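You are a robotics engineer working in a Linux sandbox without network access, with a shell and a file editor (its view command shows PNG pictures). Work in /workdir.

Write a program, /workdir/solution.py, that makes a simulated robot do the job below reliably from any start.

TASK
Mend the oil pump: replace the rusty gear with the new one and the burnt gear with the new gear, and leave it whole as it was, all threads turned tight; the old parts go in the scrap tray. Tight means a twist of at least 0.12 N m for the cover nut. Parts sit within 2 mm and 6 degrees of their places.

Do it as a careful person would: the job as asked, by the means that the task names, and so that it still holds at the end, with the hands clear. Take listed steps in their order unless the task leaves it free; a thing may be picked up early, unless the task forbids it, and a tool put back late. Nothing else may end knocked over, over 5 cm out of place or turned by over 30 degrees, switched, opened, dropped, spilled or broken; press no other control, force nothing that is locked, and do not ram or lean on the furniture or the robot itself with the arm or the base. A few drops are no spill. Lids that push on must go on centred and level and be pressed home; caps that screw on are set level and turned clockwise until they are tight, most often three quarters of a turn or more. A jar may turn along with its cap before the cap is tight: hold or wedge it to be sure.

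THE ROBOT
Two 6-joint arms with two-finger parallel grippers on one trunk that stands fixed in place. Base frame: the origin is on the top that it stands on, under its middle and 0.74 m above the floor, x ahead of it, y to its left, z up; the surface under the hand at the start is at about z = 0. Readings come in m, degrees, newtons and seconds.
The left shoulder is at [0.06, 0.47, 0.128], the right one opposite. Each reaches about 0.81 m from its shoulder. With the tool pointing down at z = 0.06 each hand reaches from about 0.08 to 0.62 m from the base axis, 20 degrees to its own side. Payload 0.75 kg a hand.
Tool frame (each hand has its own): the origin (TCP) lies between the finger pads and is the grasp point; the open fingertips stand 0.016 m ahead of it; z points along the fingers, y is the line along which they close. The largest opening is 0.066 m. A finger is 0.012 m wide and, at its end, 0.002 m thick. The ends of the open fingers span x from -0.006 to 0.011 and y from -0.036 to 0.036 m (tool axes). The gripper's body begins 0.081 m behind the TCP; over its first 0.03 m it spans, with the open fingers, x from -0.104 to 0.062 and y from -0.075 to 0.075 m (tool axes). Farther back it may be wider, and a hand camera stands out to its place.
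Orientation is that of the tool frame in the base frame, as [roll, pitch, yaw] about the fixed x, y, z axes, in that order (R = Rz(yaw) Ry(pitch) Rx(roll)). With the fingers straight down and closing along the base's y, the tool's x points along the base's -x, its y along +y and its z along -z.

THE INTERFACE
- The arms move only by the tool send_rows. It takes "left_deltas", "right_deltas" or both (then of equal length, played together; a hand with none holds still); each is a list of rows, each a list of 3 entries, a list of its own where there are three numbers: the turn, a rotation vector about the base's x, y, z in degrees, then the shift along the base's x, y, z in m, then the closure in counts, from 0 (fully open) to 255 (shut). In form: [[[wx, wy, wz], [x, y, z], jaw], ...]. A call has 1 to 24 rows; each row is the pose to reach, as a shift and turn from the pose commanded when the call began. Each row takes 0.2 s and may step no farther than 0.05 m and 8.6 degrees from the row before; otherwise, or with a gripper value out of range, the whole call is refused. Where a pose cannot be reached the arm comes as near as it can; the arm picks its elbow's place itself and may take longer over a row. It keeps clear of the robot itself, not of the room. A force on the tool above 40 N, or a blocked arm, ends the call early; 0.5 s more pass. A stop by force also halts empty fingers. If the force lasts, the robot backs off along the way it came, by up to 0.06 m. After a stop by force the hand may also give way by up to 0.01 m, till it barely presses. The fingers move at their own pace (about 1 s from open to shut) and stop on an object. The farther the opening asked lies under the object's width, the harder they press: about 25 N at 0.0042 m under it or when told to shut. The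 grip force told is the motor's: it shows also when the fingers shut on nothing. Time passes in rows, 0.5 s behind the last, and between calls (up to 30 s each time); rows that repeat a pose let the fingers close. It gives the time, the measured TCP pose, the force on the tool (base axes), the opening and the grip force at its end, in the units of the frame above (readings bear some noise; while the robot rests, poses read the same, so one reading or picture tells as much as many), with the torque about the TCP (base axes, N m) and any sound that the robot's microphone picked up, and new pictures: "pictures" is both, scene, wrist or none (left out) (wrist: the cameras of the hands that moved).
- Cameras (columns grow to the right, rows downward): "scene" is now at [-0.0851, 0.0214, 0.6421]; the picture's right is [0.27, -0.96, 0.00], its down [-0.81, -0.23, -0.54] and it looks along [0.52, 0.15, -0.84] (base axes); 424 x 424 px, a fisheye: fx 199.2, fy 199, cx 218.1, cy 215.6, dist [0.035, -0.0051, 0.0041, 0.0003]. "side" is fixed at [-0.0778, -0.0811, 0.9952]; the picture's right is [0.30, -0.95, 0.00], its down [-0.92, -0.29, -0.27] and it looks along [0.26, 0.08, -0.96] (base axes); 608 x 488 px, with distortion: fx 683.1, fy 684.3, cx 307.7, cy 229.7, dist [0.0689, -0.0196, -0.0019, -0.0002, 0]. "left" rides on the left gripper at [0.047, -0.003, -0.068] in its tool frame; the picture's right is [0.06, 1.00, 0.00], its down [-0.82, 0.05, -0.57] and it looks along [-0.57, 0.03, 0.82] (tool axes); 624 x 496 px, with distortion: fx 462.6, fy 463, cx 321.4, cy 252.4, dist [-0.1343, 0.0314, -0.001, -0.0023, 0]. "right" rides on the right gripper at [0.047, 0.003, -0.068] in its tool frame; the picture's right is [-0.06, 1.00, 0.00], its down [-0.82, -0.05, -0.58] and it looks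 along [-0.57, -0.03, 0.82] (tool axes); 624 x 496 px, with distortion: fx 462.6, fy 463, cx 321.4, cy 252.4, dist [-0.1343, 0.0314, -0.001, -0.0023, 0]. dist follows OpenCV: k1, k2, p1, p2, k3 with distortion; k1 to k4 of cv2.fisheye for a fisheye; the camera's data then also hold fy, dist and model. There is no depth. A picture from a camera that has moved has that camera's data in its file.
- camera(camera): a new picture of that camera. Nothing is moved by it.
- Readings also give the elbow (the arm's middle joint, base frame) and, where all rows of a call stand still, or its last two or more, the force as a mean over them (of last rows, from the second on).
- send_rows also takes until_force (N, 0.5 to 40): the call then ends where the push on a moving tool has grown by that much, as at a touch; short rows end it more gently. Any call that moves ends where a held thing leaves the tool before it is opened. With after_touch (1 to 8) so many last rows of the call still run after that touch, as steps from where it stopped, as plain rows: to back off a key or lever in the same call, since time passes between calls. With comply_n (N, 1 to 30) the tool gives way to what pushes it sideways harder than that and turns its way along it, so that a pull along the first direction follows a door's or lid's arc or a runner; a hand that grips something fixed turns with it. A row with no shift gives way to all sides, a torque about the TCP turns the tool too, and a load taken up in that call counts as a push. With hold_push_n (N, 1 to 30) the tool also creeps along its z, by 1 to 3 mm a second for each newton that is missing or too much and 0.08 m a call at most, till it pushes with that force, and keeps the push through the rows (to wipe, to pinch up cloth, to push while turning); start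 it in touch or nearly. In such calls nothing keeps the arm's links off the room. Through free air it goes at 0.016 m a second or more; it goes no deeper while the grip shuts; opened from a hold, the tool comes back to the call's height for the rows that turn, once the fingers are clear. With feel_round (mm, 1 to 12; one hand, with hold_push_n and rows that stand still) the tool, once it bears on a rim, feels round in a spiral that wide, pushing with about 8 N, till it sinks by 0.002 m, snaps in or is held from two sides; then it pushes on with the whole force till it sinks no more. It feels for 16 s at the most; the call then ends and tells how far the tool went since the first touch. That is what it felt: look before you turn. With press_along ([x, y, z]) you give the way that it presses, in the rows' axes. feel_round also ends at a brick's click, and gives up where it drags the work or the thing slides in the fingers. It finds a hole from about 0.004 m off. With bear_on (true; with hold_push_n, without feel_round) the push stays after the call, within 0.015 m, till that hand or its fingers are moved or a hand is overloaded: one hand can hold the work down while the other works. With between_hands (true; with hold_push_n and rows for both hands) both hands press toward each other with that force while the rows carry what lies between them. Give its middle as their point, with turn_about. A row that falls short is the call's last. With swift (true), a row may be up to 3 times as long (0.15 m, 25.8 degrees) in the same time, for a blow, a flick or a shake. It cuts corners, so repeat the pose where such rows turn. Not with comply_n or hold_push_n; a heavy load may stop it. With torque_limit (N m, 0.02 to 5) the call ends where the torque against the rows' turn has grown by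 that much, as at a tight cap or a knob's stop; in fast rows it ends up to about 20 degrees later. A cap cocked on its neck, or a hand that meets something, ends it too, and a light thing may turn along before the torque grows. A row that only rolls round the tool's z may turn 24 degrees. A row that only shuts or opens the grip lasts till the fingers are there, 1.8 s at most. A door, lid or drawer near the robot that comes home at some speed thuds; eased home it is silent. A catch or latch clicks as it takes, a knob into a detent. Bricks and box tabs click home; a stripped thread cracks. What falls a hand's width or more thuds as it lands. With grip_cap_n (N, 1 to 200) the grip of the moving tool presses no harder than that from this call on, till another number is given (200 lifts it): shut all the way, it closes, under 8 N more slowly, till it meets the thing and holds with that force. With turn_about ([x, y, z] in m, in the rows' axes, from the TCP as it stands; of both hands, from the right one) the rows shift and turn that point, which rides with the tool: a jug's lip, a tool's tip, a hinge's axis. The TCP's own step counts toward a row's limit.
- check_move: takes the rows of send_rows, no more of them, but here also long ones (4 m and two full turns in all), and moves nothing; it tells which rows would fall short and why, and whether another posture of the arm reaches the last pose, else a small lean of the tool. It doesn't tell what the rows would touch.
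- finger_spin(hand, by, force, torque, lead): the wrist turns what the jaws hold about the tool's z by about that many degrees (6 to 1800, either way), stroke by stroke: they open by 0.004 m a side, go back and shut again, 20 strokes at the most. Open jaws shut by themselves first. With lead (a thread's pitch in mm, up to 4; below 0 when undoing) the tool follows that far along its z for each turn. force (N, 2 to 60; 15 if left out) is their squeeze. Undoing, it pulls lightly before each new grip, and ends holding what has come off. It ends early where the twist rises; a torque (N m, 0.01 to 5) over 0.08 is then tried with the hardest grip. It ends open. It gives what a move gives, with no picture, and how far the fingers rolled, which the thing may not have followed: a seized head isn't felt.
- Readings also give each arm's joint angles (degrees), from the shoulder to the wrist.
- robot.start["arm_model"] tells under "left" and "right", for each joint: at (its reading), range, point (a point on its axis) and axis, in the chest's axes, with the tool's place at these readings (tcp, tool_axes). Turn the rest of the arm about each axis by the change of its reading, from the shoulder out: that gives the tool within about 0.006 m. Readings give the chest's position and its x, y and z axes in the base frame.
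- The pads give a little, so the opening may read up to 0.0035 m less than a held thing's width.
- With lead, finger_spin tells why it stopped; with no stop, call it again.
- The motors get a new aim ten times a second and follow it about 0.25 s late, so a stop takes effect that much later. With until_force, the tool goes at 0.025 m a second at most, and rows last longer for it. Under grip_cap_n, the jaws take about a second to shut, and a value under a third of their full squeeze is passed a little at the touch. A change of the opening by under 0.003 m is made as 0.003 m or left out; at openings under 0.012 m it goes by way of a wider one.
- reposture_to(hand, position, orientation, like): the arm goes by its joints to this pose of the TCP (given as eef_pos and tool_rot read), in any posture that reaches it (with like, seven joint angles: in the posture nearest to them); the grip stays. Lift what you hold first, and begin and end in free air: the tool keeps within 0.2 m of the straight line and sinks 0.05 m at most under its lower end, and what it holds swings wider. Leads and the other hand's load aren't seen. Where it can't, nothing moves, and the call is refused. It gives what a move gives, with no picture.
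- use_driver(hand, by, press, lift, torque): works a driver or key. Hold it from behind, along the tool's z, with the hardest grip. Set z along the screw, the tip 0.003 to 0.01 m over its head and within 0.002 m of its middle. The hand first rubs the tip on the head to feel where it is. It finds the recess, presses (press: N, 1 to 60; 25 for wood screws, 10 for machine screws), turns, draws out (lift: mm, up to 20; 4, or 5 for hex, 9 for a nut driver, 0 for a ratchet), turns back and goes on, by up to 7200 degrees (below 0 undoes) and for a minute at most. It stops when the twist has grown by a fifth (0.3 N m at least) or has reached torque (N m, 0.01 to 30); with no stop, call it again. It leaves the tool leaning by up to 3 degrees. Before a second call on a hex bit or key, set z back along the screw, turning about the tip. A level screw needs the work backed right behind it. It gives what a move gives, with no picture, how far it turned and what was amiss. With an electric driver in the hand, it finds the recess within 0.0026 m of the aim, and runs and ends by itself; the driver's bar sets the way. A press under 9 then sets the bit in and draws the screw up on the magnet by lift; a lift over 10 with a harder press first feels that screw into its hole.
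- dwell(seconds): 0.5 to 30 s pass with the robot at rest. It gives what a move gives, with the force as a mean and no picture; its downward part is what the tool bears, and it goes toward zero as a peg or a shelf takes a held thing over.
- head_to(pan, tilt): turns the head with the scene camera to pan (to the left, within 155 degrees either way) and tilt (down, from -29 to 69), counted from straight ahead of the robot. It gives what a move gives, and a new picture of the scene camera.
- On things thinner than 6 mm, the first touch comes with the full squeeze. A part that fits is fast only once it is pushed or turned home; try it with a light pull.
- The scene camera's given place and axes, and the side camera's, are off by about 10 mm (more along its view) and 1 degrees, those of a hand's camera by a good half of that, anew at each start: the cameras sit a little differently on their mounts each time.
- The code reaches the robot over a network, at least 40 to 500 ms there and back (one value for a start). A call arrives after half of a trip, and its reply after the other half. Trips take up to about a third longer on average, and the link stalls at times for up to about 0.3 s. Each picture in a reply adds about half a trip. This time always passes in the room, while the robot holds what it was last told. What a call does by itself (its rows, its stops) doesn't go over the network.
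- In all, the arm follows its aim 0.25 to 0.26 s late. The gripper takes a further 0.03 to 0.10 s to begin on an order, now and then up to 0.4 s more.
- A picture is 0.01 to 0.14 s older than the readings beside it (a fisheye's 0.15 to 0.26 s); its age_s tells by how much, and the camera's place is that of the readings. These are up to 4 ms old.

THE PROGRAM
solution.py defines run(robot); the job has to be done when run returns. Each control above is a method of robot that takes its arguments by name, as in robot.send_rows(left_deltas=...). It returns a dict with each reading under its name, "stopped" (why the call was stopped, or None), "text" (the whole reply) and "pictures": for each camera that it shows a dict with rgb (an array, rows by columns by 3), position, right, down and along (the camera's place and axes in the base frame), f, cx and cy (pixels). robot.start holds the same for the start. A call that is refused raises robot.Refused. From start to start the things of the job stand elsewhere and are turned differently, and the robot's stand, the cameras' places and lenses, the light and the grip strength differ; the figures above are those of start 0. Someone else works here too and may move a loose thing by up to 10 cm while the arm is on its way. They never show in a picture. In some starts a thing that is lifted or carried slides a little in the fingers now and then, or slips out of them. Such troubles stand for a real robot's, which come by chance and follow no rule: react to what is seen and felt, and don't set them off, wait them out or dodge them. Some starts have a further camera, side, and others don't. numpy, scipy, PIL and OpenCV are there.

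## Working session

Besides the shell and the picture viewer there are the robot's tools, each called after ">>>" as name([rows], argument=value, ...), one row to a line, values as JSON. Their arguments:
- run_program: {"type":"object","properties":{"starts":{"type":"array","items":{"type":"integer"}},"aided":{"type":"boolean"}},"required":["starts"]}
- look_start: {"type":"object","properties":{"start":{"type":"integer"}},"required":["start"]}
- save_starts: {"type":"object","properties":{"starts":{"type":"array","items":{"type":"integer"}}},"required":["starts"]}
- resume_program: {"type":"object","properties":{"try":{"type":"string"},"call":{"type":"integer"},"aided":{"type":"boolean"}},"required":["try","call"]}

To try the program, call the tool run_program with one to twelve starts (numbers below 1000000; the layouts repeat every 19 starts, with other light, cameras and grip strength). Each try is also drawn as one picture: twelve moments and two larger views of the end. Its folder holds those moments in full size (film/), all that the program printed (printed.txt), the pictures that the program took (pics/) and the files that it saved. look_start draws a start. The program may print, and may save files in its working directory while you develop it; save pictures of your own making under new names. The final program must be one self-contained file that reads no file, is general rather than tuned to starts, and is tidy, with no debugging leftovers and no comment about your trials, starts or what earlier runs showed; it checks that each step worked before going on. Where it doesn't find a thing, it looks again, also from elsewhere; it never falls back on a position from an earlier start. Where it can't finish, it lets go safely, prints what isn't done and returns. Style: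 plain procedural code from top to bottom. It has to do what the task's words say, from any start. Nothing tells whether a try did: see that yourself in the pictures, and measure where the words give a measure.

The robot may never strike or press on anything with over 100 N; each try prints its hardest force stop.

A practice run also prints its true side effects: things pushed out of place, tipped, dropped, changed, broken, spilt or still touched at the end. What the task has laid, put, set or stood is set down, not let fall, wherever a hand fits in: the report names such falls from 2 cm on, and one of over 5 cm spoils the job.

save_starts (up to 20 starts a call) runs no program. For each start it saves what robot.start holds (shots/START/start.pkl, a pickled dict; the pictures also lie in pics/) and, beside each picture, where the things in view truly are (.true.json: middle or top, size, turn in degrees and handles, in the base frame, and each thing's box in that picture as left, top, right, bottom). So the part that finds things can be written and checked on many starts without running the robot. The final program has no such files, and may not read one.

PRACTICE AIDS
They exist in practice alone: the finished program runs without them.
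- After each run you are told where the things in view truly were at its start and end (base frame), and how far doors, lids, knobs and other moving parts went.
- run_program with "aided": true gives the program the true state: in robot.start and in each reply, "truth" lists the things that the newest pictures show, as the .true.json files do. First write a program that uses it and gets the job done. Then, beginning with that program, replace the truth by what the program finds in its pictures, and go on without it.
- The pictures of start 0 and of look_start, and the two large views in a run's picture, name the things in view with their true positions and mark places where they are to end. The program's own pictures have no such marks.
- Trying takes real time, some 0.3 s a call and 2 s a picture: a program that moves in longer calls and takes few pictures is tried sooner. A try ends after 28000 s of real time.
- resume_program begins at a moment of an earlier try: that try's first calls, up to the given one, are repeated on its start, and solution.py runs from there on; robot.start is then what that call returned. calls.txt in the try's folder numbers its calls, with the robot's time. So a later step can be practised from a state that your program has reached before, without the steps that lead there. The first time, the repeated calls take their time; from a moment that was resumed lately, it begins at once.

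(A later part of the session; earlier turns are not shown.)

```bash
cd /workdir; mkdir -p tools tmp; cat > tools/table.py <<'E'
import json,glob,sys,pickle
for s in map(int,sys.argv[1:]):
    seen={}
    for f in sorted(glob.glob(f'shots/{s}/pics/*.true.json')):
        for t in json.load(open(f))['things']:
            if 'centre' in t: seen[(t['name'],tuple(t['centre']))]=t
    d=pickle.load(open(f'shots/{s}/start.pkl','rb'))
    o=[]
    for (n,c),t in sorted(seen.items()):
        if n=='cover nut': continue
        o.append(f"{n.replace('pump ','').replace('scrap ','').replace('gear rack','rack')}({c[0]:.3f},{c[1]:.3f},y{t['yaw']:.0f}"+(f",T{t['tilt']}" if t['tilt']>2 else '')+")")
    print(s,' '.join(o), 'side' in d['pictures'], d['head pan, tilt'], d['left_eef_pos'], d['right_eef_pos'])
E
python tools/table.py $(seq 0 18)
python -c "
from PIL import Image
ims=[Image.open(f'shots/{s}/pics/000_scene.png') for s in range(19)]
print([i.size for i in ims])
W=Image.new('RGB',(424*4,424*3))
for k,i in enumerate(ims[:12]): W.paste(i.resize((424,424)),(424*(k%4),424*(k//4)))
W.save('tmp/a.png')
"
```

```text
0 rack(0.344,-0.240,y-90) leaflet(0.513,0.060,y-95) new gear(0.151,-0.031,y170) new gear(0.433,-0.229,y92,T128) cover(0.286,-0.020,y-90) tray(0.248,0.192,y-53) spanner(0.550,-0.420,y-30) True [15.9, 57.3] [0.3268, 0.1309, 0.2363] [0.3256, -0.1351, 0.2363]
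1 rack(0.295,-0.190,y-90) leaflet(0.495,-0.024,y-88) new gear(0.148,-0.071,y-86) new gear(0.155,-0.152,y172) cover(0.236,0.030,y-90) tray(0.157,0.250,y-117) spanner(0.500,-0.370,y-30) True [25.3, 44.5] [0.3056, 0.1772, 0.2367] [0.3471, -0.0651, 0.2353]
2 rack(0.295,-0.240,y-90) leaflet(0.483,0.081,y-91) new gear(0.267,-0.372,y-173) new gear(0.379,-0.220,y-47) cover(0.236,-0.020,y-90) tray(0.193,0.185,y-69) spanner(0.500,-0.420,y-30) True [-7.5, 51.3] [0.3507, 0.0419, 0.2354] [0.2777, -0.2194, 0.3232]
3 rack(0.245,-0.290,y-90) leaflet(0.447,0.055,y-97) new gear(0.177,-0.242,y-94) new gear(0.212,-0.419,y168) cover(0.186,-0.070,y-90) tray(0.213,0.152,y-84) spanner(0.450,-0.470,y-30) True [-21.4, 68.8] [0.3502, 0.0436, 0.2349] [0.3032, -0.2883, 0.3277]
4 rack(0.295,-0.290,y-90) leaflet(0.483,-0.029,y-96) new gear(0.102,-0.188,y59) new gear(0.206,-0.408,y-166) cover(0.236,-0.070,y-90) tray(0.276,0.170,y-80) spanner(0.500,-0.470,y-30) True [-20.7, 52.1] [0.2871, 0.0259, 0.2356] [0.3013, -0.2907, 0.3478]
5 rack(0.295,-0.290,y-90) leaflet(0.472,-0.001,y-84) new gear(0.149,-0.127,y156) new gear(0.472,-0.271,y108) cover(0.236,-0.070,y-90) tray(0.176,0.165,y-115) spanner(0.500,-0.470,y-30) True [21.5, 46.2] [0.3436, 0.079, 0.2352] [0.3214, -0.2675, 0.3027]
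6 rack(0.195,-0.290,y-90) leaflet(0.366,-0.044,y-88) new gear(0.079,-0.203,y-137) new gear(0.267,-0.335,y-165) cover(0.136,-0.070,y-90) tray(0.106,0.203,y-100) spanner(0.400,-0.470,y-30) True [-16.1, 68.8] [0.3004, 0.4697, 0.3121] [0.3588, -0.3797, 0.3165]
7 rack(0.345,-0.240,y-90) leaflet(0.538,0.065,y-79) new gear(0.169,-0.224,y-173) new gear(0.529,-0.205,y162) cover(0.286,-0.020,y-90) tray(0.259,0.198,y-55) True [28.2, 68.8] [0.3392, 0.0972, 0.2359] [0.299, -0.1884, 0.2841]
8 rack(0.245,-0.290,y-90) leaflet(0.431,-0.170,y-97) new gear(0.078,-0.342,y-149) new gear(0.160,-0.298,y150) cover(0.186,-0.070,y-90) tray(0.198,0.153,y-104) spanner(0.450,-0.470,y-30) True [-18.0, 68.8] [0.3957, 0.4696, 0.2034] [0.3954, -0.4709, 0.2029]
9 rack(0.395,-0.290,y-90) leaflet(0.619,-0.042,y-89) new gear(0.121,-0.111,y-49) new gear(0.296,-0.277,y179) cover(0.336,-0.070,y-90) tray(0.320,0.170,y-54) True [-11.9, 58.6] [0.344, 0.0771, 0.2355] [0.3049, -0.1776, 0.2372]
10 rack(0.295,-0.290,y-90) leaflet(0.508,-0.017,y-94) new gear(0.063,-0.120,y162) new gear(0.467,-0.298,y169) cover(0.236,-0.070,y-90) tray(0.278,0.182,y-104) spanner(0.500,-0.470,y-30) True [-14.5, 58.6] [0.3469, 0.0613, 0.2355] [0.2924, -0.1981, 0.2745]
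11 rack(0.245,-0.240,y-90) leaflet(0.383,0.070,y-84) new gear(0.171,-0.221,y122) new gear(0.362,-0.227,y-136) cover(0.186,-0.020,y-90) tray(0.093,0.220,y-68) spanner(0.450,-0.420,y-30) True [-14.8, 61.3] [0.3461, 0.0681, 0.235] [0.3065, -0.1749, 0.2724]
12 rack(0.295,-0.262,y-106) leaflet(0.472,0.101,y-82) new gear(0.104,-0.035,y-123) new gear(0.226,-0.318,y83,T39) cover(0.236,-0.020,y-90) tray(0.142,0.170,y-73) spanner(0.500,-0.420,y-30) True [-22.7, 58.8] [0.2775, 0.0787, 0.2805] [0.3514, -0.2247, 0.2371]
13 rack(0.245,-0.290,y-90) leaflet(0.448,-0.141,y-98) new gear(0.110,-0.321,y19) new gear(0.162,-0.172,y-114) cover(0.186,-0.070,y-90) tray(0.060,0.172,y-69) spanner(0.450,-0.470,y-30) True [-14.7, 59.2] [0.3505, 0.0422, 0.2354] [0.282, -0.3096, 0.3578]
14 rack(0.168,-0.282,y-99) leaflet(0.500,-0.056,y-92) new gear(0.108,-0.198,y-103,T90) new gear(0.338,-0.268,y-116) cover(0.236,-0.070,y-90) tray(0.275,0.179,y-63) spanner(0.500,-0.470,y-30) True [-3.3, 68.8] [0.3434, 0.0779, 0.2356] [0.3402, -0.2418, 0.2371]
15 rack(0.195,-0.290,y-90) leaflet(0.401,-0.030,y-94) new gear(0.084,-0.224,y117) new gear(0.231,-0.153,y126) cover(0.136,-0.070,y-90) spanner(0.400,-0.470,y-30) True [3.2, 68.8] [0.3954, 0.4698, 0.2036] [0.301, -0.3484, 0.3507]
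16 rack(0.245,-0.290,y-90) leaflet(0.449,-0.060,y-96) new gear(0.098,-0.092,y-19) new gear(0.148,-0.243,y-134) cover(0.186,-0.070,y-90) tray(0.202,0.145,y-120) spanner(0.450,-0.470,y-30) True [-5.1, 61.1] [0.2888, 0.0044, 0.2377] [0.3395, -0.2431, 0.2378]
17 rack(0.245,-0.290,y-90) leaflet(0.440,-0.066,y-95) new gear(0.062,-0.271,y-154) new gear(0.273,-0.177,y63) cover(0.186,-0.070,y-90) tray(0.214,0.208,y-119) spanner(0.450,-0.470,y-30) True [-13.9, 63.2] [0.3965, 0.4699, 0.2825] [0.3135, -0.3347, 0.2865]
18 rack(0.345,-0.240,y-90) leaflet(0.523,-0.061,y-100) new gear(0.244,-0.268,y-101) new gear(0.406,-0.335,y-35) cover(0.286,-0.020,y-90) tray(0.237,0.205,y-69) spanner(0.550,-0.420,y-30) True [-3.6, 68.8] [0.3395, 0.0951, 0.2359] [0.2949, -0.1936, 0.2573]
[(424, 424), (424, 424), (424, 424), (424, 424), (424, 424), (424, 424), (424, 424), (424, 424), (424, 424), (424, 424), (424, 424), (424, 424), (424, 424), (424, 424), (424, 424), (424, 424), (424, 424), (424, 424), (424, 424)]
```

View /workdir/tmp/a.png

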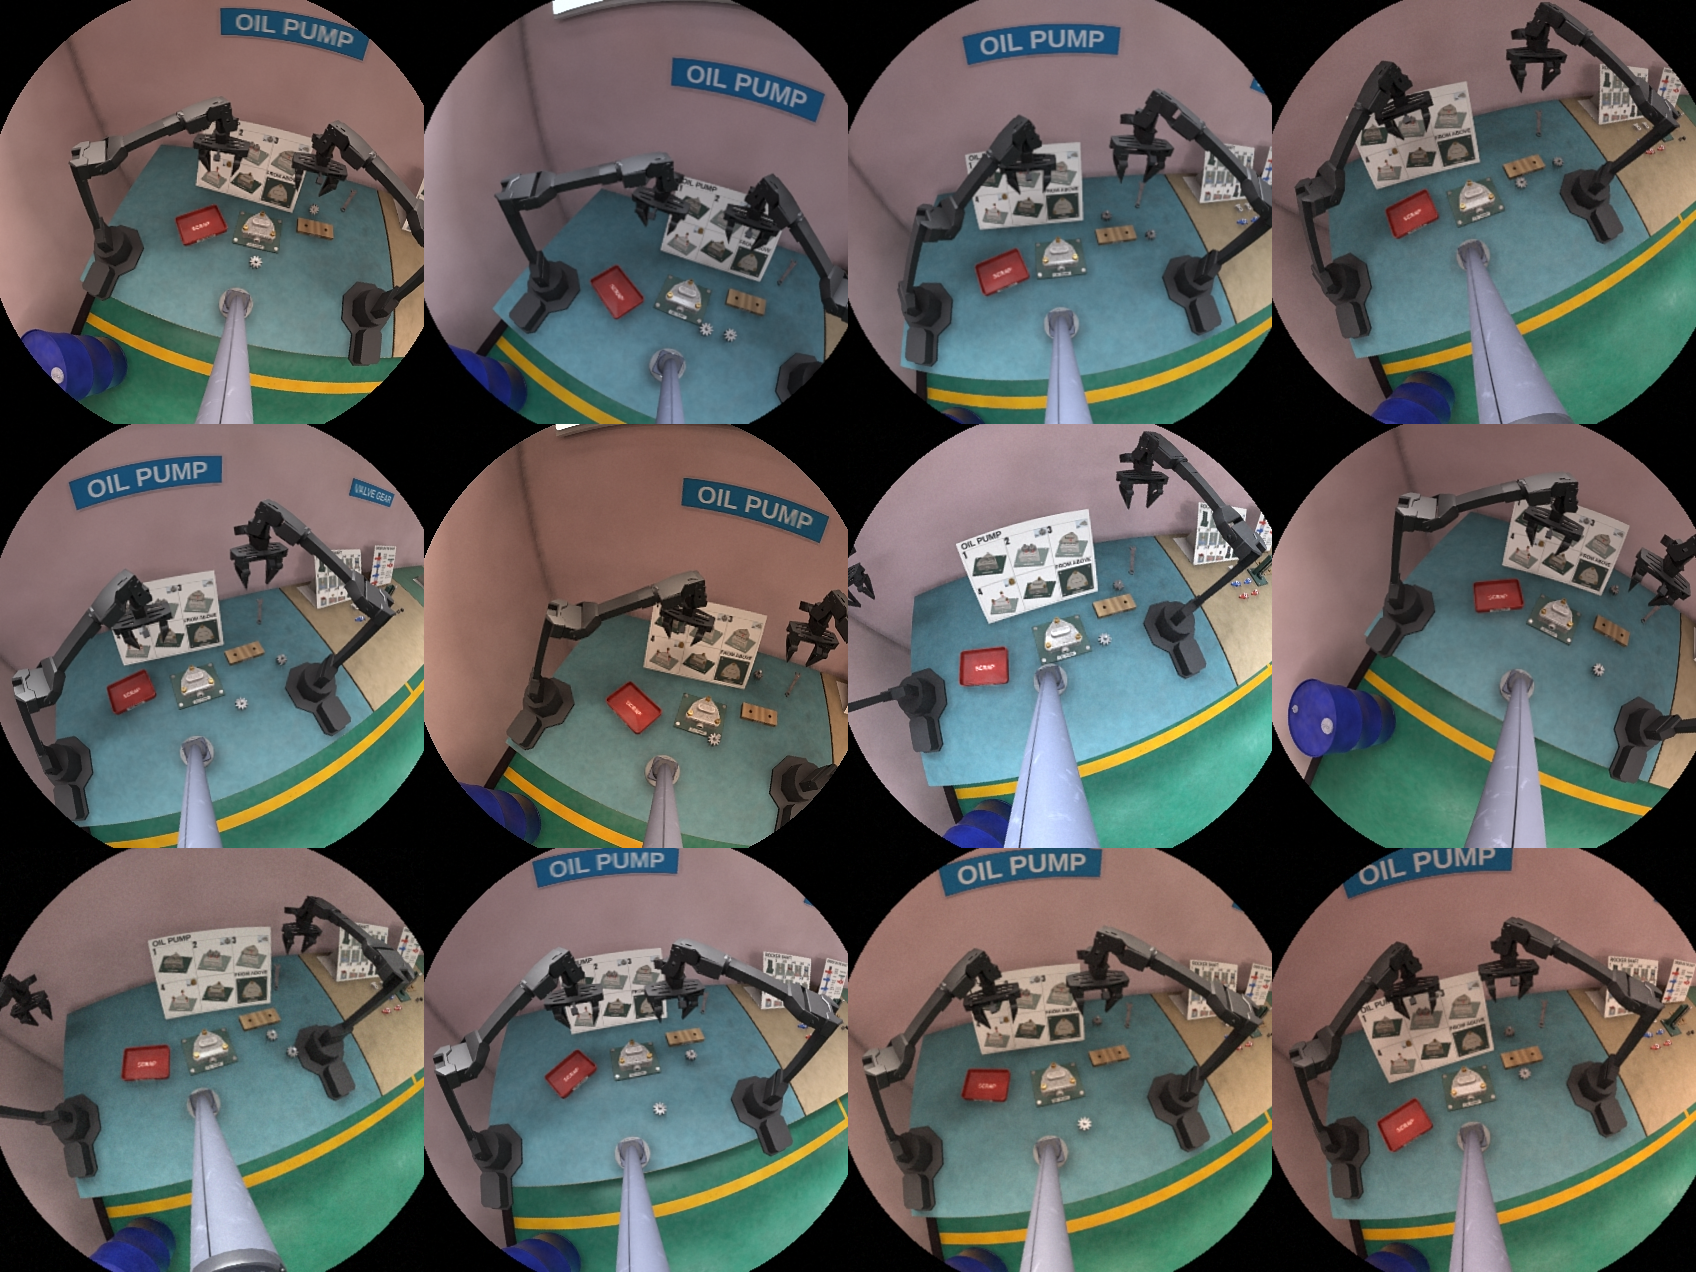

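```bash
cd /workdir; python -c "
from PIL import Image
ims=[Image.open(f'shots/{s}/pics/000_side.png') for s in range(19)]
W=Image.new('RGB',(608*3,488*3))
for k,i in enumerate(ims[10:19]): W.paste(i,(608*(k%3),488*(k//3)))
W.save('tmp/a.png')
"
```

```text
(no output)
```

View /workdir/tmp/a.png

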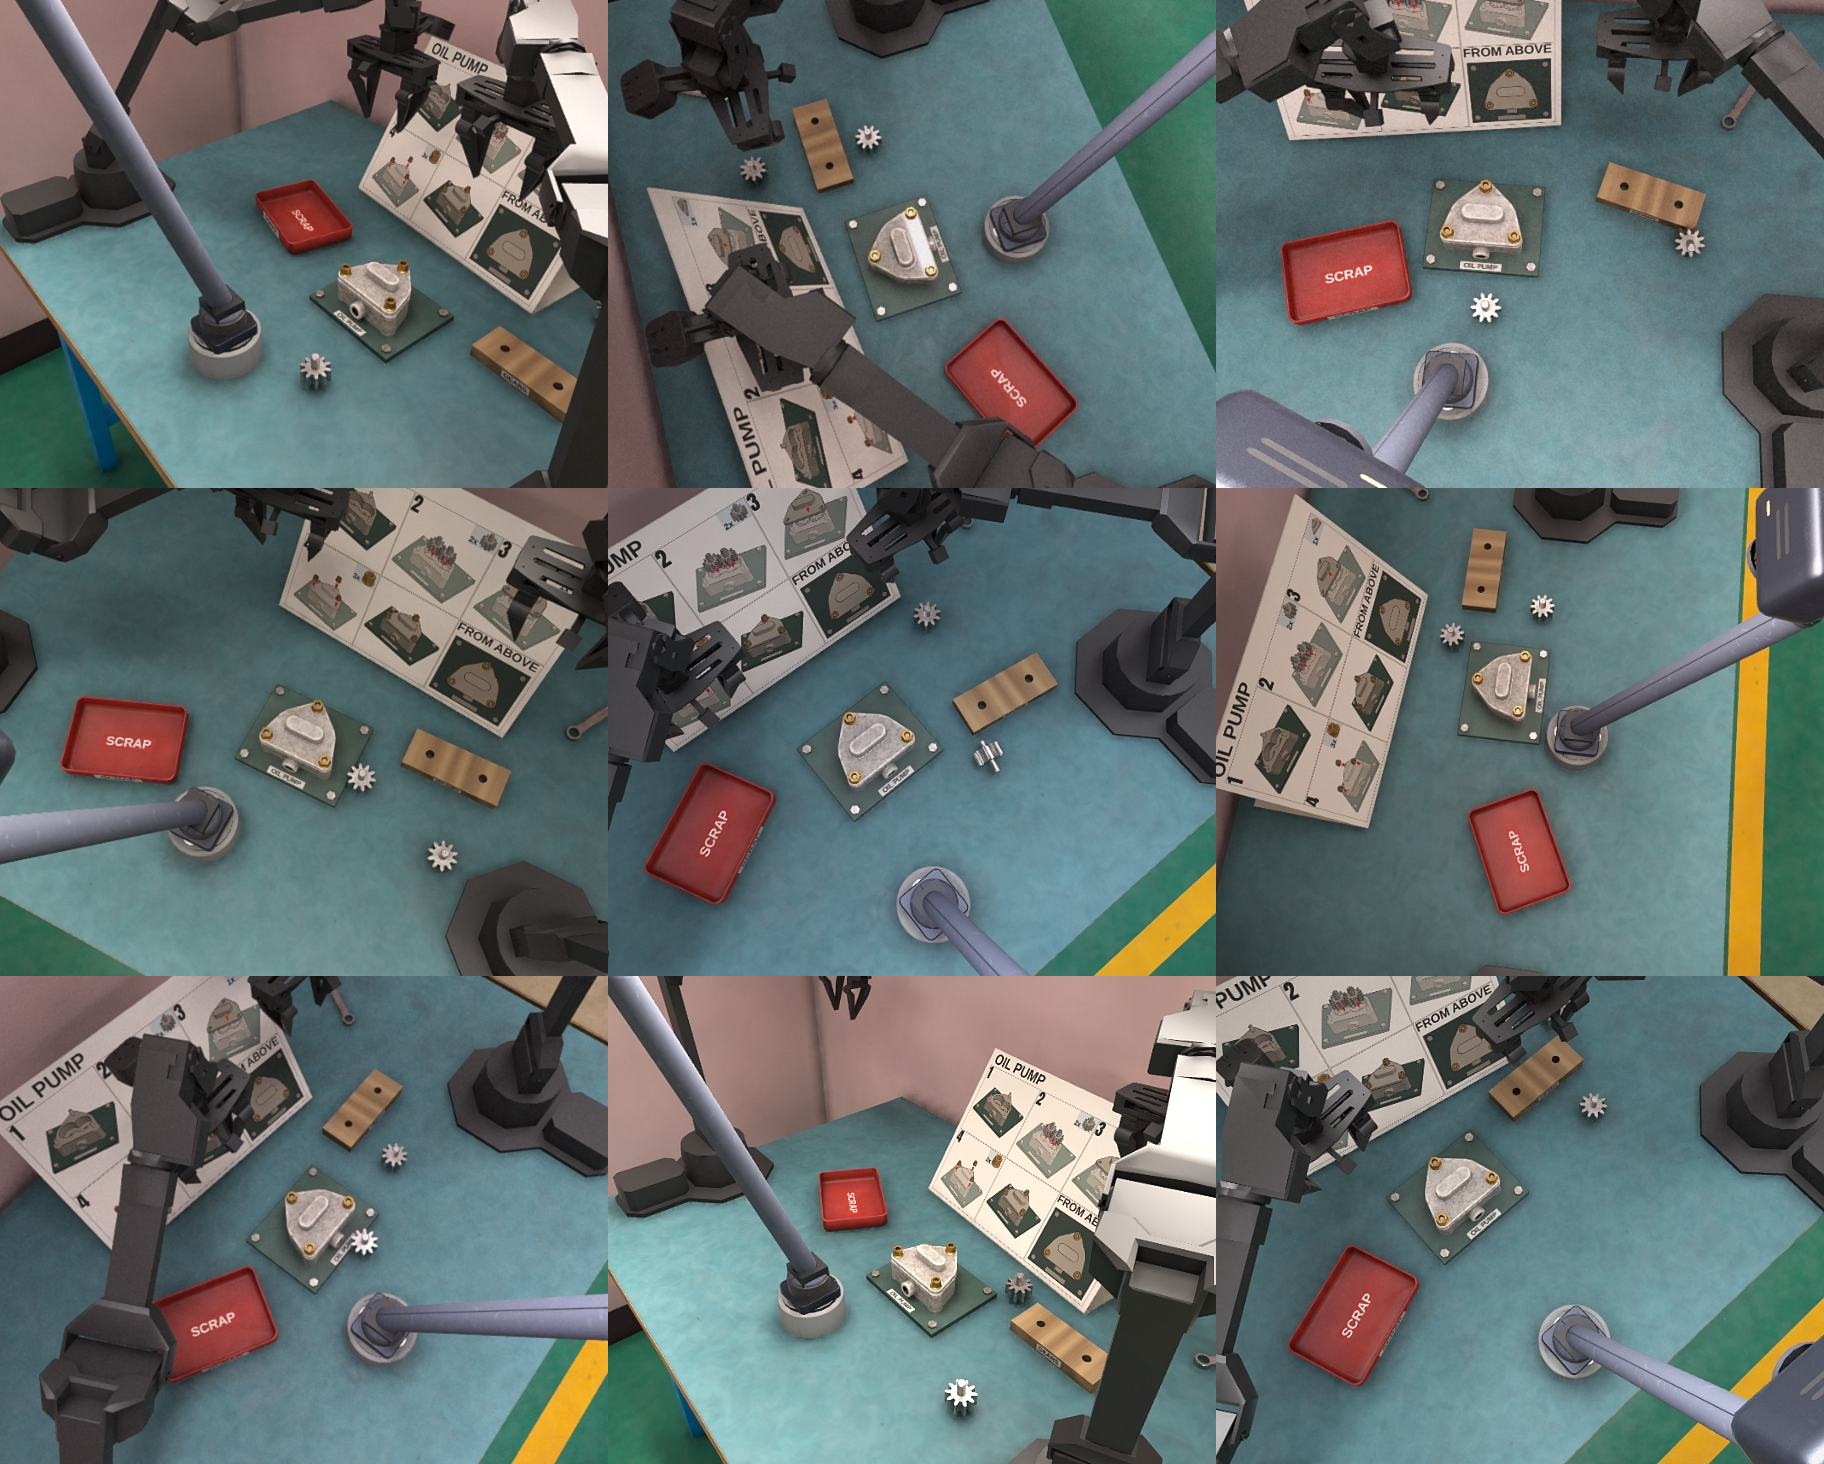

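>>> save_starts(starts=[19,20,21,22,23,24,25,26,27,28,29,30,31,32,33,34,35,36,37])

```text
shots/19: start.pkl, pics/000_scene.true.json, pics/000_right.true.json, pics/000_left.true.json, pics/000_side.true.json
shots/20: start.pkl, pics/000_scene.true.json, pics/000_right.true.json, pics/000_left.true.json, pics/000_side.true.json
shots/21: start.pkl, pics/000_scene.true.json, pics/000_right.true.json, pics/000_left.true.json, pics/000_side.true.json
shots/22: start.pkl, pics/000_scene.true.json, pics/000_right.true.json, pics/000_left.true.json, pics/000_side.true.json
shots/23: start.pkl, pics/000_scene.true.json, pics/000_right.true.json, pics/000_left.true.json, pics/000_side.true.json
shots/24: start.pkl, pics/000_scene.true.json, pics/000_right.true.json, pics/000_left.true.json, pics/000_side.true.json
shots/25: start.pkl, pics/000_scene.true.json, pics/000_right.true.json, pics/000_left.true.json, pics/000_side.true.json
shots/26: start.pkl, pics/000_scene.true.json, pics/000_right.true.json, pics/000_left.true.json, pics/000_side.true.json
shots/27: start.pkl, pics/000_scene.true.json, pics/000_right.true.json, pics/000_left.true.json, pics/000_side.true.json
shots/28: start.pkl, pics/000_scene.true.json, pics/000_right.true.json, pics/000_left.true.json, pics/000_side.true.json
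shots/29: start.pkl, pics/000_scene.true.json, pics/000_right.true.json, pics/000_left.true.json, pics/000_side.true.json
shots/30: start.pkl, pics/000_scene.true.json, pics/000_right.true.json, pics/000_left.true.json, pics/000_side.true.json
shots/31: start.pkl, pics/000_scene.true.json, pics/000_right.true.json, pics/000_left.true.json, pics/000_side.true.json
shots/32: start.pkl, pics/000_scene.true.json, pics/000_right.true.json, pics/000_left.true.json, pics/000_side.true.json
shots/33: start.pkl, pics/000_scene.true.json, pics/000_right.true.json, pics/000_left.true.json, pics/000_side.true.json
shots/34: start.pkl, pics/000_scene.true.json, pics/000_right.true.json, pics/000_left.true.json, pics/000_side.true.json
shots/35: start.pkl, pics/000_scene.true.json, pics/000_right.true.json, pics/000_left.true.json, pics/000_side.true.json
shots/36: start.pkl, pics/000_scene.true.json, pics/000_right.true.json, pics/000_left.true.json, pics/000_side.true.json
shots/37: start.pkl, pics/000_scene.true.json, pics/000_right.true.json, pics/000_left.true.json, pics/000_side.true.json
```

```bash
cd /workdir; python tools/table.py $(seq 19 37); python -c "
from PIL import Image
W=Image.new('RGB',(1600,800))
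import json
def crop(s,cam,name,k):
    d=json.load(open(f'shots/{s}/pics/000_{cam}.true.json'))
    L=[t for t in d['things'] if t['name']==name and 'box' in t]
    b=L[k]['box']; cx=(b[0]+b[2])//2; cy=(b[1]+b[3])//2
    print(L[k])
    return Image.open(f'shots/{s}/pics/000_{cam}.png').crop((cx-40,cy-40,cx+40,cy+40)).resize((400,400),Image.LANCZOS)
for i,a in enumerate([(0,'side',0),(0,'side',1),(0,'right',0),(12,'side',0),(12,'side',1),(14,'side',0),(14,'side',1),(17,'side',0)]):
    W.paste(crop(a[0],a[1],'new gear',a[2]),(400*(i%4),400*(i//4)))
W.save('tmp/a.png')
"
```

```text
19 rack(0.344,-0.240,y-90) leaflet(0.513,0.060,y-95) new gear(0.151,-0.031,y170) new gear(0.433,-0.229,y92,T128) cover(0.286,-0.020,y-90) tray(0.248,0.192,y-53) spanner(0.550,-0.420,y-30) True [30.4, 56.3] [0.333, 0.1145, 0.236] [0.3263, -0.133, 0.2365]
20 rack(0.295,-0.190,y-90) leaflet(0.495,-0.024,y-88) new gear(0.148,-0.071,y-86) new gear(0.155,-0.152,y172) cover(0.236,0.030,y-90) tray(0.157,0.250,y-117) spanner(0.500,-0.370,y-30) True [0.8, 68.8] [0.3048, 0.1783, 0.237] [0.3405, -0.0931, 0.2358]
21 rack(0.295,-0.240,y-90) leaflet(0.483,0.081,y-91) new gear(0.267,-0.372,y-173) new gear(0.379,-0.220,y-47) cover(0.236,-0.020,y-90) tray(0.193,0.185,y-69) spanner(0.500,-0.420,y-30) True [-4.3, 58.5] [0.3486, 0.0545, 0.2354] [0.3573, -0.2768, 0.2376]
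22 rack(0.245,-0.290,y-90) leaflet(0.447,0.055,y-97) new gear(0.177,-0.242,y-94) new gear(0.212,-0.419,y168) cover(0.186,-0.070,y-90) tray(0.213,0.152,y-84) spanner(0.450,-0.470,y-30) True [-28.5, 68.0] [0.3957, 0.471, 0.2338] [0.3463, -0.3001, 0.2376]
23 rack(0.295,-0.290,y-90) leaflet(0.483,-0.029,y-96) new gear(0.102,-0.188,y59) new gear(0.206,-0.407,y-166) cover(0.236,-0.070,y-90) tray(0.276,0.171,y-80) spanner(0.500,-0.470,y-30) True [-11.6, 67.8] [0.396, 0.4693, 0.2539] [0.2858, -0.339, 0.2589]
24 rack(0.295,-0.290,y-90) leaflet(0.472,-0.002,y-84) new gear(0.149,-0.127,y156) new gear(0.472,-0.271,y108) cover(0.236,-0.070,y-90) tray(0.176,0.165,y-115) spanner(0.500,-0.470,y-30) True [1.8, 52.6] [0.3447, 0.075, 0.2354] [0.3329, -0.2524, 0.2723]
25 rack(0.195,-0.290,y-90) leaflet(0.366,-0.043,y-88) new gear(0.079,-0.203,y-137) new gear(0.268,-0.335,y-165) cover(0.136,-0.070,y-90) spanner(0.400,-0.470,y-30) True [15.6, 68.8] [0.3003, 0.4697, 0.3247] [0.3133, -0.3813, 0.3326]
26 rack(0.345,-0.240,y-90) leaflet(0.538,0.065,y-79) new gear(0.169,-0.224,y-173) new gear(0.529,-0.205,y162) cover(0.286,-0.020,y-90) tray(0.259,0.198,y-55) spanner(0.550,-0.420,y-30) True [24.0, 68.8] [0.3347, 0.1106, 0.2362] [0.3158, -0.1577, 0.2368]
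27 rack(0.245,-0.290,y-90) leaflet(0.431,-0.170,y-97) new gear(0.078,-0.342,y-149) new gear(0.160,-0.298,y150) cover(0.186,-0.070,y-90) tray(0.198,0.153,y-104) spanner(0.450,-0.470,y-30) True [4.0, 68.8] [0.3956, 0.4694, 0.2035] [0.3953, -0.4709, 0.2033]
28 rack(0.395,-0.290,y-90) leaflet(0.619,-0.042,y-89) new gear(0.121,-0.111,y-49) new gear(0.296,-0.277,y179) cover(0.336,-0.070,y-90) tray(0.320,0.171,y-54) True [3.9, 68.8] [0.337, 0.1044, 0.2359] [0.3006, -0.1848, 0.2645]
29 rack(0.295,-0.290,y-90) leaflet(0.508,-0.017,y-94) new gear(0.063,-0.120,y162) new gear(0.467,-0.298,y169) cover(0.236,-0.070,y-90) tray(0.278,0.182,y-104) True [10.7, 56.3] [0.3392, 0.0945, 0.2358] [0.2803, -0.2157, 0.3186]
30 rack(0.245,-0.240,y-90) leaflet(0.383,0.070,y-84) new gear(0.171,-0.221,y122) new gear(0.362,-0.227,y-136) cover(0.186,-0.020,y-90) tray(0.093,0.220,y-68) spanner(0.450,-0.420,y-30) True [0.2, 67.1] [0.2706, 0.101, 0.2813] [0.3081, -0.1716, 0.2611]
31 rack(0.295,-0.262,y-106) leaflet(0.472,0.101,y-82) new gear(0.104,-0.035,y-123) new gear(0.226,-0.318,y83,T39) cover(0.236,-0.020,y-90) tray(0.142,0.170,y-73) spanner(0.500,-0.420,y-30) True [-19.1, 68.8] [0.3519, 0.0411, 0.2238] [0.3422, -0.2394, 0.2372]
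32 rack(0.245,-0.290,y-90) leaflet(0.448,-0.141,y-98) new gear(0.110,-0.321,y19) new gear(0.162,-0.172,y-114) cover(0.186,-0.070,y-90) tray(0.060,0.172,y-69) spanner(0.450,-0.470,y-30) True [24.5, 61.4] [0.2881, 0.0144, 0.2351] [0.3277, -0.3738, 0.293]
33 rack(0.168,-0.282,y-99) leaflet(0.500,-0.056,y-92) new gear(0.108,-0.198,y-102,T90) new gear(0.338,-0.268,y-116) cover(0.236,-0.070,y-90) tray(0.274,0.179,y-63) True [-5.9, 68.8] [0.3436, 0.0766, 0.2356] [0.2688, -0.2302, 0.3155]
34 rack(0.195,-0.290,y-90) leaflet(0.401,-0.030,y-94) new gear(0.083,-0.224,y117) new gear(0.231,-0.154,y126) cover(0.136,-0.070,y-90) spanner(0.400,-0.470,y-30) True [-8.0, 55.5] [0.3964, 0.4697, 0.2664] [0.2847, -0.3796, 0.2701]
35 rack(0.245,-0.290,y-90) leaflet(0.449,-0.060,y-96) new gear(0.098,-0.092,y-19) new gear(0.148,-0.243,y-134) cover(0.186,-0.070,y-90) tray(0.202,0.145,y-120) spanner(0.450,-0.470,y-30) True [28.6, 68.8] [0.3473, 0.0598, 0.2357] [0.3987, -0.3337, 0.2379]
36 rack(0.245,-0.290,y-90) leaflet(0.440,-0.066,y-95) new gear(0.062,-0.271,y-154) new gear(0.273,-0.177,y63) cover(0.186,-0.070,y-90) tray(0.214,0.208,y-119) spanner(0.450,-0.470,y-30) True [-1.0, 47.1] [0.289, 0.0071, 0.2352] [0.3663, -0.3516, 0.2379]
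37 rack(0.345,-0.240,y-90) leaflet(0.523,-0.062,y-100) new gear(0.244,-0.268,y-101) new gear(0.406,-0.335,y-35) cover(0.286,-0.020,y-90) tray(0.238,0.205,y-69) spanner(0.550,-0.420,y-30) True [-15.2, 68.8] [0.3346, 0.1122, 0.2584] [0.3434, -0.2374, 0.2605]
{'name': 'new gear', 'centre': [0.151, -0.031, 0.026], 'size': [0.042, 0.041, 0.052], 'yaw': 170.0, 'tilt': 0, 'foot_top_z': [0.0, 0.052], 'box': [303, 237, 332, 269]}
{'name': 'new gear', 'centre': [0.433, -0.229, 0.02], 'size': [0.042, 0.041, 0.052], 'yaw': 92.0, 'tilt': 128, 'foot_top_z': [-0.012, 0.052], 'box': [481, 114, 509, 140]}
{'name': 'new gear', 'centre': [0.433, -0.229, 0.02], 'size': [0.042, 0.041, 0.052], 'yaw': 92.0, 'tilt': 128, 'foot_top_z': [-0.012, 0.052], 'box': [176, 185, 236, 251]}
{'name': 'new gear', 'centre': [0.226, -0.318, 0.023], 'size': [0.042, 0.041, 0.052], 'yaw': 83.0, 'tilt': 39, 'foot_top_z': [-0.01, 0.056], 'box': [458, 224, 489, 257]}
{'name': 'new gear', 'centre': [0.104, -0.035, 0.026], 'size': [0.042, 0.041, 0.052], 'yaw': -123.0, 'tilt': 0, 'foot_top_z': [0.0, 0.052], 'box': [254, 293, 286, 324]}
{'name': 'new gear', 'centre': [0.108, -0.198, 0.02], 'size': [0.042, 0.041, 0.052], 'yaw': -103.0, 'tilt': 90, 'foot_top_z': [0.0, 0.041], 'box': [365, 252, 396, 286]}
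{'name': 'new gear', 'centre': [0.338, -0.268, 0.026], 'size': [0.042, 0.041, 0.052], 'yaw': -116.0, 'tilt': 0, 'foot_top_z': [0.0, 0.052], 'box': [305, 113, 332, 143]}
{'name': 'new gear', 'centre': [0.062, -0.271, 0.026], 'size': [0.042, 0.041, 0.052], 'yaw': -154.0, 'tilt': 0, 'foot_top_z': [0.0, 0.052], 'box': [336, 403, 370, 440]}
```

View /workdir/tmp/a.png

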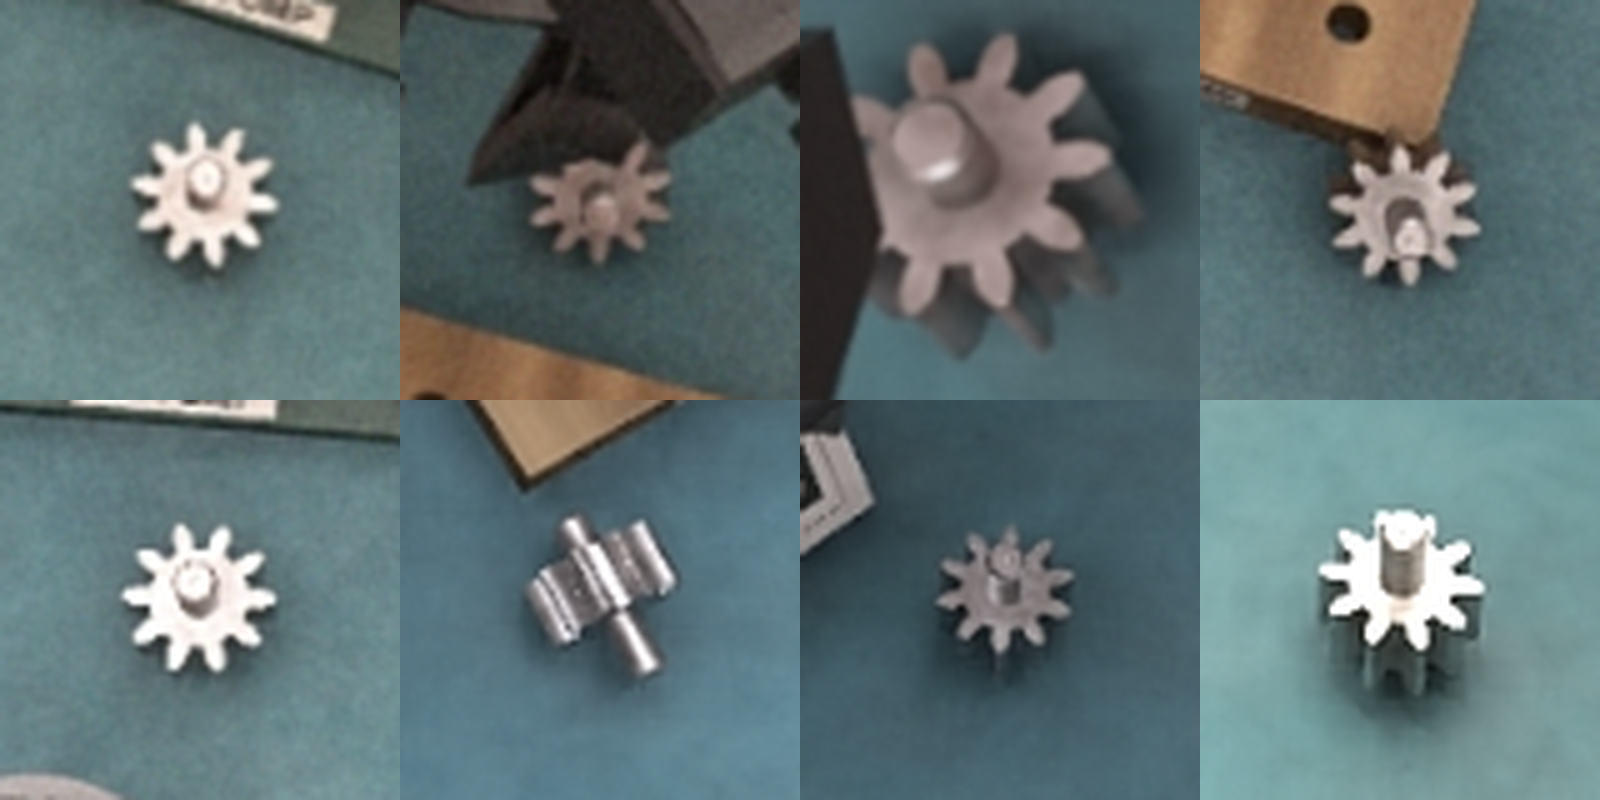

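```bash
cd /workdir
cat > tools/lib0.py <<'E'
import numpy as np, pickle, time
from scipy.spatial.transform import Rotation as Rot
DOWN=np.diag([-1.,1,-1])
class Arm:
    def __init__(s,robot,hand):
        s.r=robot; s.h=hand; s.last=robot.start; s.jaw=0
    def pose(s,d=None):
        d=d or s.last
        return np.array(d[s.h+'_eef_pos']),Rot.from_euler('xyz',d[s.h+'_tool_rot'],degrees=True).as_matrix()
    def rows(s,dp,dw=(0,0,0),jaw=None,step=0.03,hold=0,**k):
        if jaw is not None: s.jaw=jaw
        dp=np.array(dp,float);dw=np.array(dw,float)
        n=int(max(1,np.ceil(np.linalg.norm(dp)/step),np.ceil(np.linalg.norm(dw)/8)))
        rows=[[list(dw*(i+1)/n),list(dp*(i+1)/n),s.jaw] for i in range(n)]
        rows+= [rows[-1]]*hold
        s.last=s.r.send_rows(**{s.h+'_deltas':rows},**k)
        return s.last
    def goto(s,p,R,**k):
        p0,R0=s.pose()
        return s.rows(np.array(p)-p0,Rot.from_matrix(R@R0.T).as_rotvec(degrees=True),**k)
    def show(s,tag=''):
        d=s.last;h=s.h
        print(tag,'t',d['t'],d[h+'_eef_pos'],d[h+'_tool_rot'],'F',d[h+'_ft_force'],'M',d[h+'_moment'],'gap',d[h+'_finger_gap'],d[h+'_grip_force'],d['stopped'])
def yawR(a): return Rot.from_euler('z',a,degrees=True).as_matrix()@DOWN
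def find(d,name): return [t for t in d['truth'] if t['name']==name]
E
cat tools/lib0.py > solution.py; cat >> solution.py <<'E'
def run(robot):
    print(robot.start['truth'])
    tr=robot.start['truth']
    A=Arm(robot,'right'); L=Arm(robot,'left')
    c=np.array([0.236,-0.02,0.061])
    L.goto([0.3,0.35,0.3],DOWN); L.show('L')
    A.goto(c+[-0.03,0,0.2],DOWN); A.show('a')
    print(A.last['text'])
    for off,yaw in [((-0.08,0,0.14),0),((-0.04,0,0.08),0),((0,0,0.05),0),((0,-0.04,0.08),90),((0,0.04,0.08),-90),((-0.02,-0.02,0.08),45)]:
        p=c+off
        A.goto(p,yawR(yaw)); A.show('b %s'%p)
        A.goto(p,yawR(yaw),pictures='wrist'); A.show('c')
        print(A.last.get('truth'))
    A.goto(c+[-0.04,0,0.08],DOWN)
    A.rows([0,0,0],jaw=128,pictures='wrist');A.show('half')
    A.rows([0,0,0],jaw=200,pictures='wrist');A.show('200')
    A.rows([0,0,0],jaw=255,pictures='wrist');A.show('shut')
    for ax in range(3):
        for k in range(6):
            d=np.zeros(3);d[ax]=0.001
            A.rows(d);A.show('+%d'%ax)
        for k in range(10):
            d=np.zeros(3);d[ax]=-0.001
            A.rows(d);A.show('-%d'%ax)
    print(A.last['text'])
E
```

```text
(no output)
```

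>>> run_program(starts=[2], aided=true)

```text
start 2: the program ran to its end; ended at 64 s after 66 calls; force stops 0; side effects: none; picture: runs/003_start2/film.png
truly, at the start (base frame, m): new gear middle [0.267, -0.372, 0.026], turned -173.0 degrees; new gear middle [0.379, -0.22, 0.026], turned -47.0 degrees; pump cover middle [0.236, -0.02, 0.061], turned -90.0 degrees; cover nut middle [0.2, 0.027, 0.063], turned -90.0 degrees; cover nut middle [0.2, -0.067, 0.063], turned -90.0 degrees; cover nut middle [0.272, -0.02, 0.063], turned -90.0 degrees; scrap tray top [0.193, 0.185, 0.004], turned -69.0 degrees; leaflet middle [0.483, 0.081, 0.133], turned -91.0 degrees; scrap tray middle [0.193, 0.185, 0.014], turned -69.0 degrees; gear rack middle [0.295, -0.24, 0.01], turned -90.0 degrees; spanner middle [0.5, -0.42, 0.004], turned -30.0 degrees
truly, at the end (base frame, m): new gear middle [0.267, -0.372, 0.026], turned -173.0 degrees; new gear middle [0.379, -0.22, 0.026], turned -47.0 degrees; pump cover middle [0.236, -0.02, 0.061], turned -90.0 degrees; cover nut middle [0.2, 0.027, 0.063], turned -90.0 degrees; cover nut middle [0.2, -0.067, 0.063], turned -90.0 degrees; cover nut middle [0.272, -0.02, 0.063], turned -90.0 degrees; scrap tray top [0.193, 0.185, 0.004], turned -69.0 degrees; scrap tray middle [0.193, 0.185, 0.014], turned -69.0 degrees; leaflet middle [0.483, 0.081, 0.133], turned -91.0 degrees; gear rack middle [0.295, -0.24, 0.01], turned -90.0 degrees
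 -0.03] gap 0.0 22.8 None
+2 t 53.3 [0.2254, 0.0075, 0.1365] [-179.9, 3.8, 65.5] F [1.6, 6.9, 0.1] M [0.02, -0.02, -0.01] gap 0.0 22.3 None
+2 t 54.1 [0.2255, 0.0074, 0.1378] [-179.9, 3.7, 65.5] F [2.4, 9.7, 0.8] M [0.04, -0.04, -0.02] gap 0.0 22.5 None
+2 t 54.9 [0.2254, 0.0066, 0.1383] [-179.9, 3.9, 65.5] F [0.3, -0.2, -3.4] M [0.14, -0.09, -0.02] gap 0.0 23.1 None
+2 t 55.6 [0.2253, 0.0068, 0.14] [-179.9, 3.9, 65.5] F [-0.8, -1.1, -3.4] M [0.2, -0.1, 0.02] gap 0.0 22.8 None
+2 t 56.4 [0.2253, 0.0067, 0.1413] [-179.9, 3.8, 65.5] F [0.4, -1.1, -2.7] M [0.17, -0.09, -0.04] gap 0.0 22.2 None
-2 t 57.2 [0.2253, 0.0067, 0.1416] [-179.9, 3.8, 65.5] F [2.0, 6.2, -0.8] M [-0.03, -0.04, 0.01] gap 0.0 22.5 None
-2 t 58.0 [0.2253, 0.0066, 0.1417] [-179.9, 3.7, 65.5] F [3.5, 9.8, 2.1] M [-0.17, 0.03, 0.01] gap 0.0 23.0 None
-2 t 58.8 [0.2254, 0.0069, 0.1415] [-179.9, 3.7, 65.5] F [4.3, 10.0, 2.4] M [-0.18, 0.04, 0.0] gap 0.0 22.4 None
-2 t 59.6 [0.2255, 0.007, 0.141] [-179.9, 3.6, 65.5] F [2.5, 9.0, 1.3] M [-0.19, 0.04, 0.0] gap 0.0 22.6 None
-2 t 60.4 [0.2257, 0.0072, 0.1399] [-179.9, 3.5, 65.5] F [1.9, 9.3, 2.8] M [-0.22, 0.03, 0.02] gap 0.0 22.1 None
-2 t 61.1 [0.2257, 0.0072, 0.1398] [-179.9, 3.5, 65.5] F [2.8, 8.0, 1.9] M [-0.2, 0.07, -0.01] gap 0.0 22.8 None
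-2 t 61.9 [0.2258, 0.0074, 0.1394] [-179.9, 3.4, 65.5] F [3.1, 9.4, 1.2] M [-0.2, 0.06, -0.02] gap 0.0 22.6 None
-2 t 62.7 [0.2256, 0.0069, 0.1364] [-179.9, 3.6, 65.5] F [3.9, 10.2, 0.7] M [-0.17, 0.05, -0.01] gap 0.0 23.0 None
-2 t 63.5 [0.2257, 0.007, 0.136] [-179.9, 3.5, 65.5] F [4.2, 9.7, 1.7] M [-0.2, 0.01, -0.03] gap 0.0 22.8 None
-2 t 64.3 [0.2257, 0.0068, 0.1353] [-179.9, 3.5, 65.5] F [3.4, 9.5, 2.1] M [-0.18, 0.04, 0.02] gap 0.0 22.4 None
t: 64.3
left_eef_pos: [0.299, 0.3504, 0.3047]
left_tool_rot: [-179.3, -0.1, -179.8]
left_ft_force: [1.1, 0.7, -0.2]
left_moment: [-0.03, -0.01, -0.01]
left_finger_gap: 0.066
left_grip_force: 0.0
left_joint angles: [26.0, -15.9, 0.0, 92.1, 0.8, 103.6, 26.4]
left_elbow: [0.038, 0.481, 0.4331]
right_eef_pos: [0.2257, 0.0068, 0.1353]
right_tool_rot: [-179.9, 3.5, 65.5]
right_ft_force: [3.4, 9.5, 2.1]
right_moment: [-0.18, 0.04, 0.02]
right_finger_gap: 0.0
right_grip_force: 22.4
right_joint angles: [70.7, 33.9, 0.0, 57.8, 0.4, 91.7, -174.8]
right_elbow: [0.132, -0.2651, 0.3439]
right joints allow a turn about the tool's z of: [350.0, 0.0]
chest position: [0.0001, 0.0, 0.1281]
chest axes: [[1.0, 0.0, 0.0], [0.0, 1.0, 0.0], [0.0, 0.0, 1.0]]
head pan, tilt: [-7.5, 51.3]
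```

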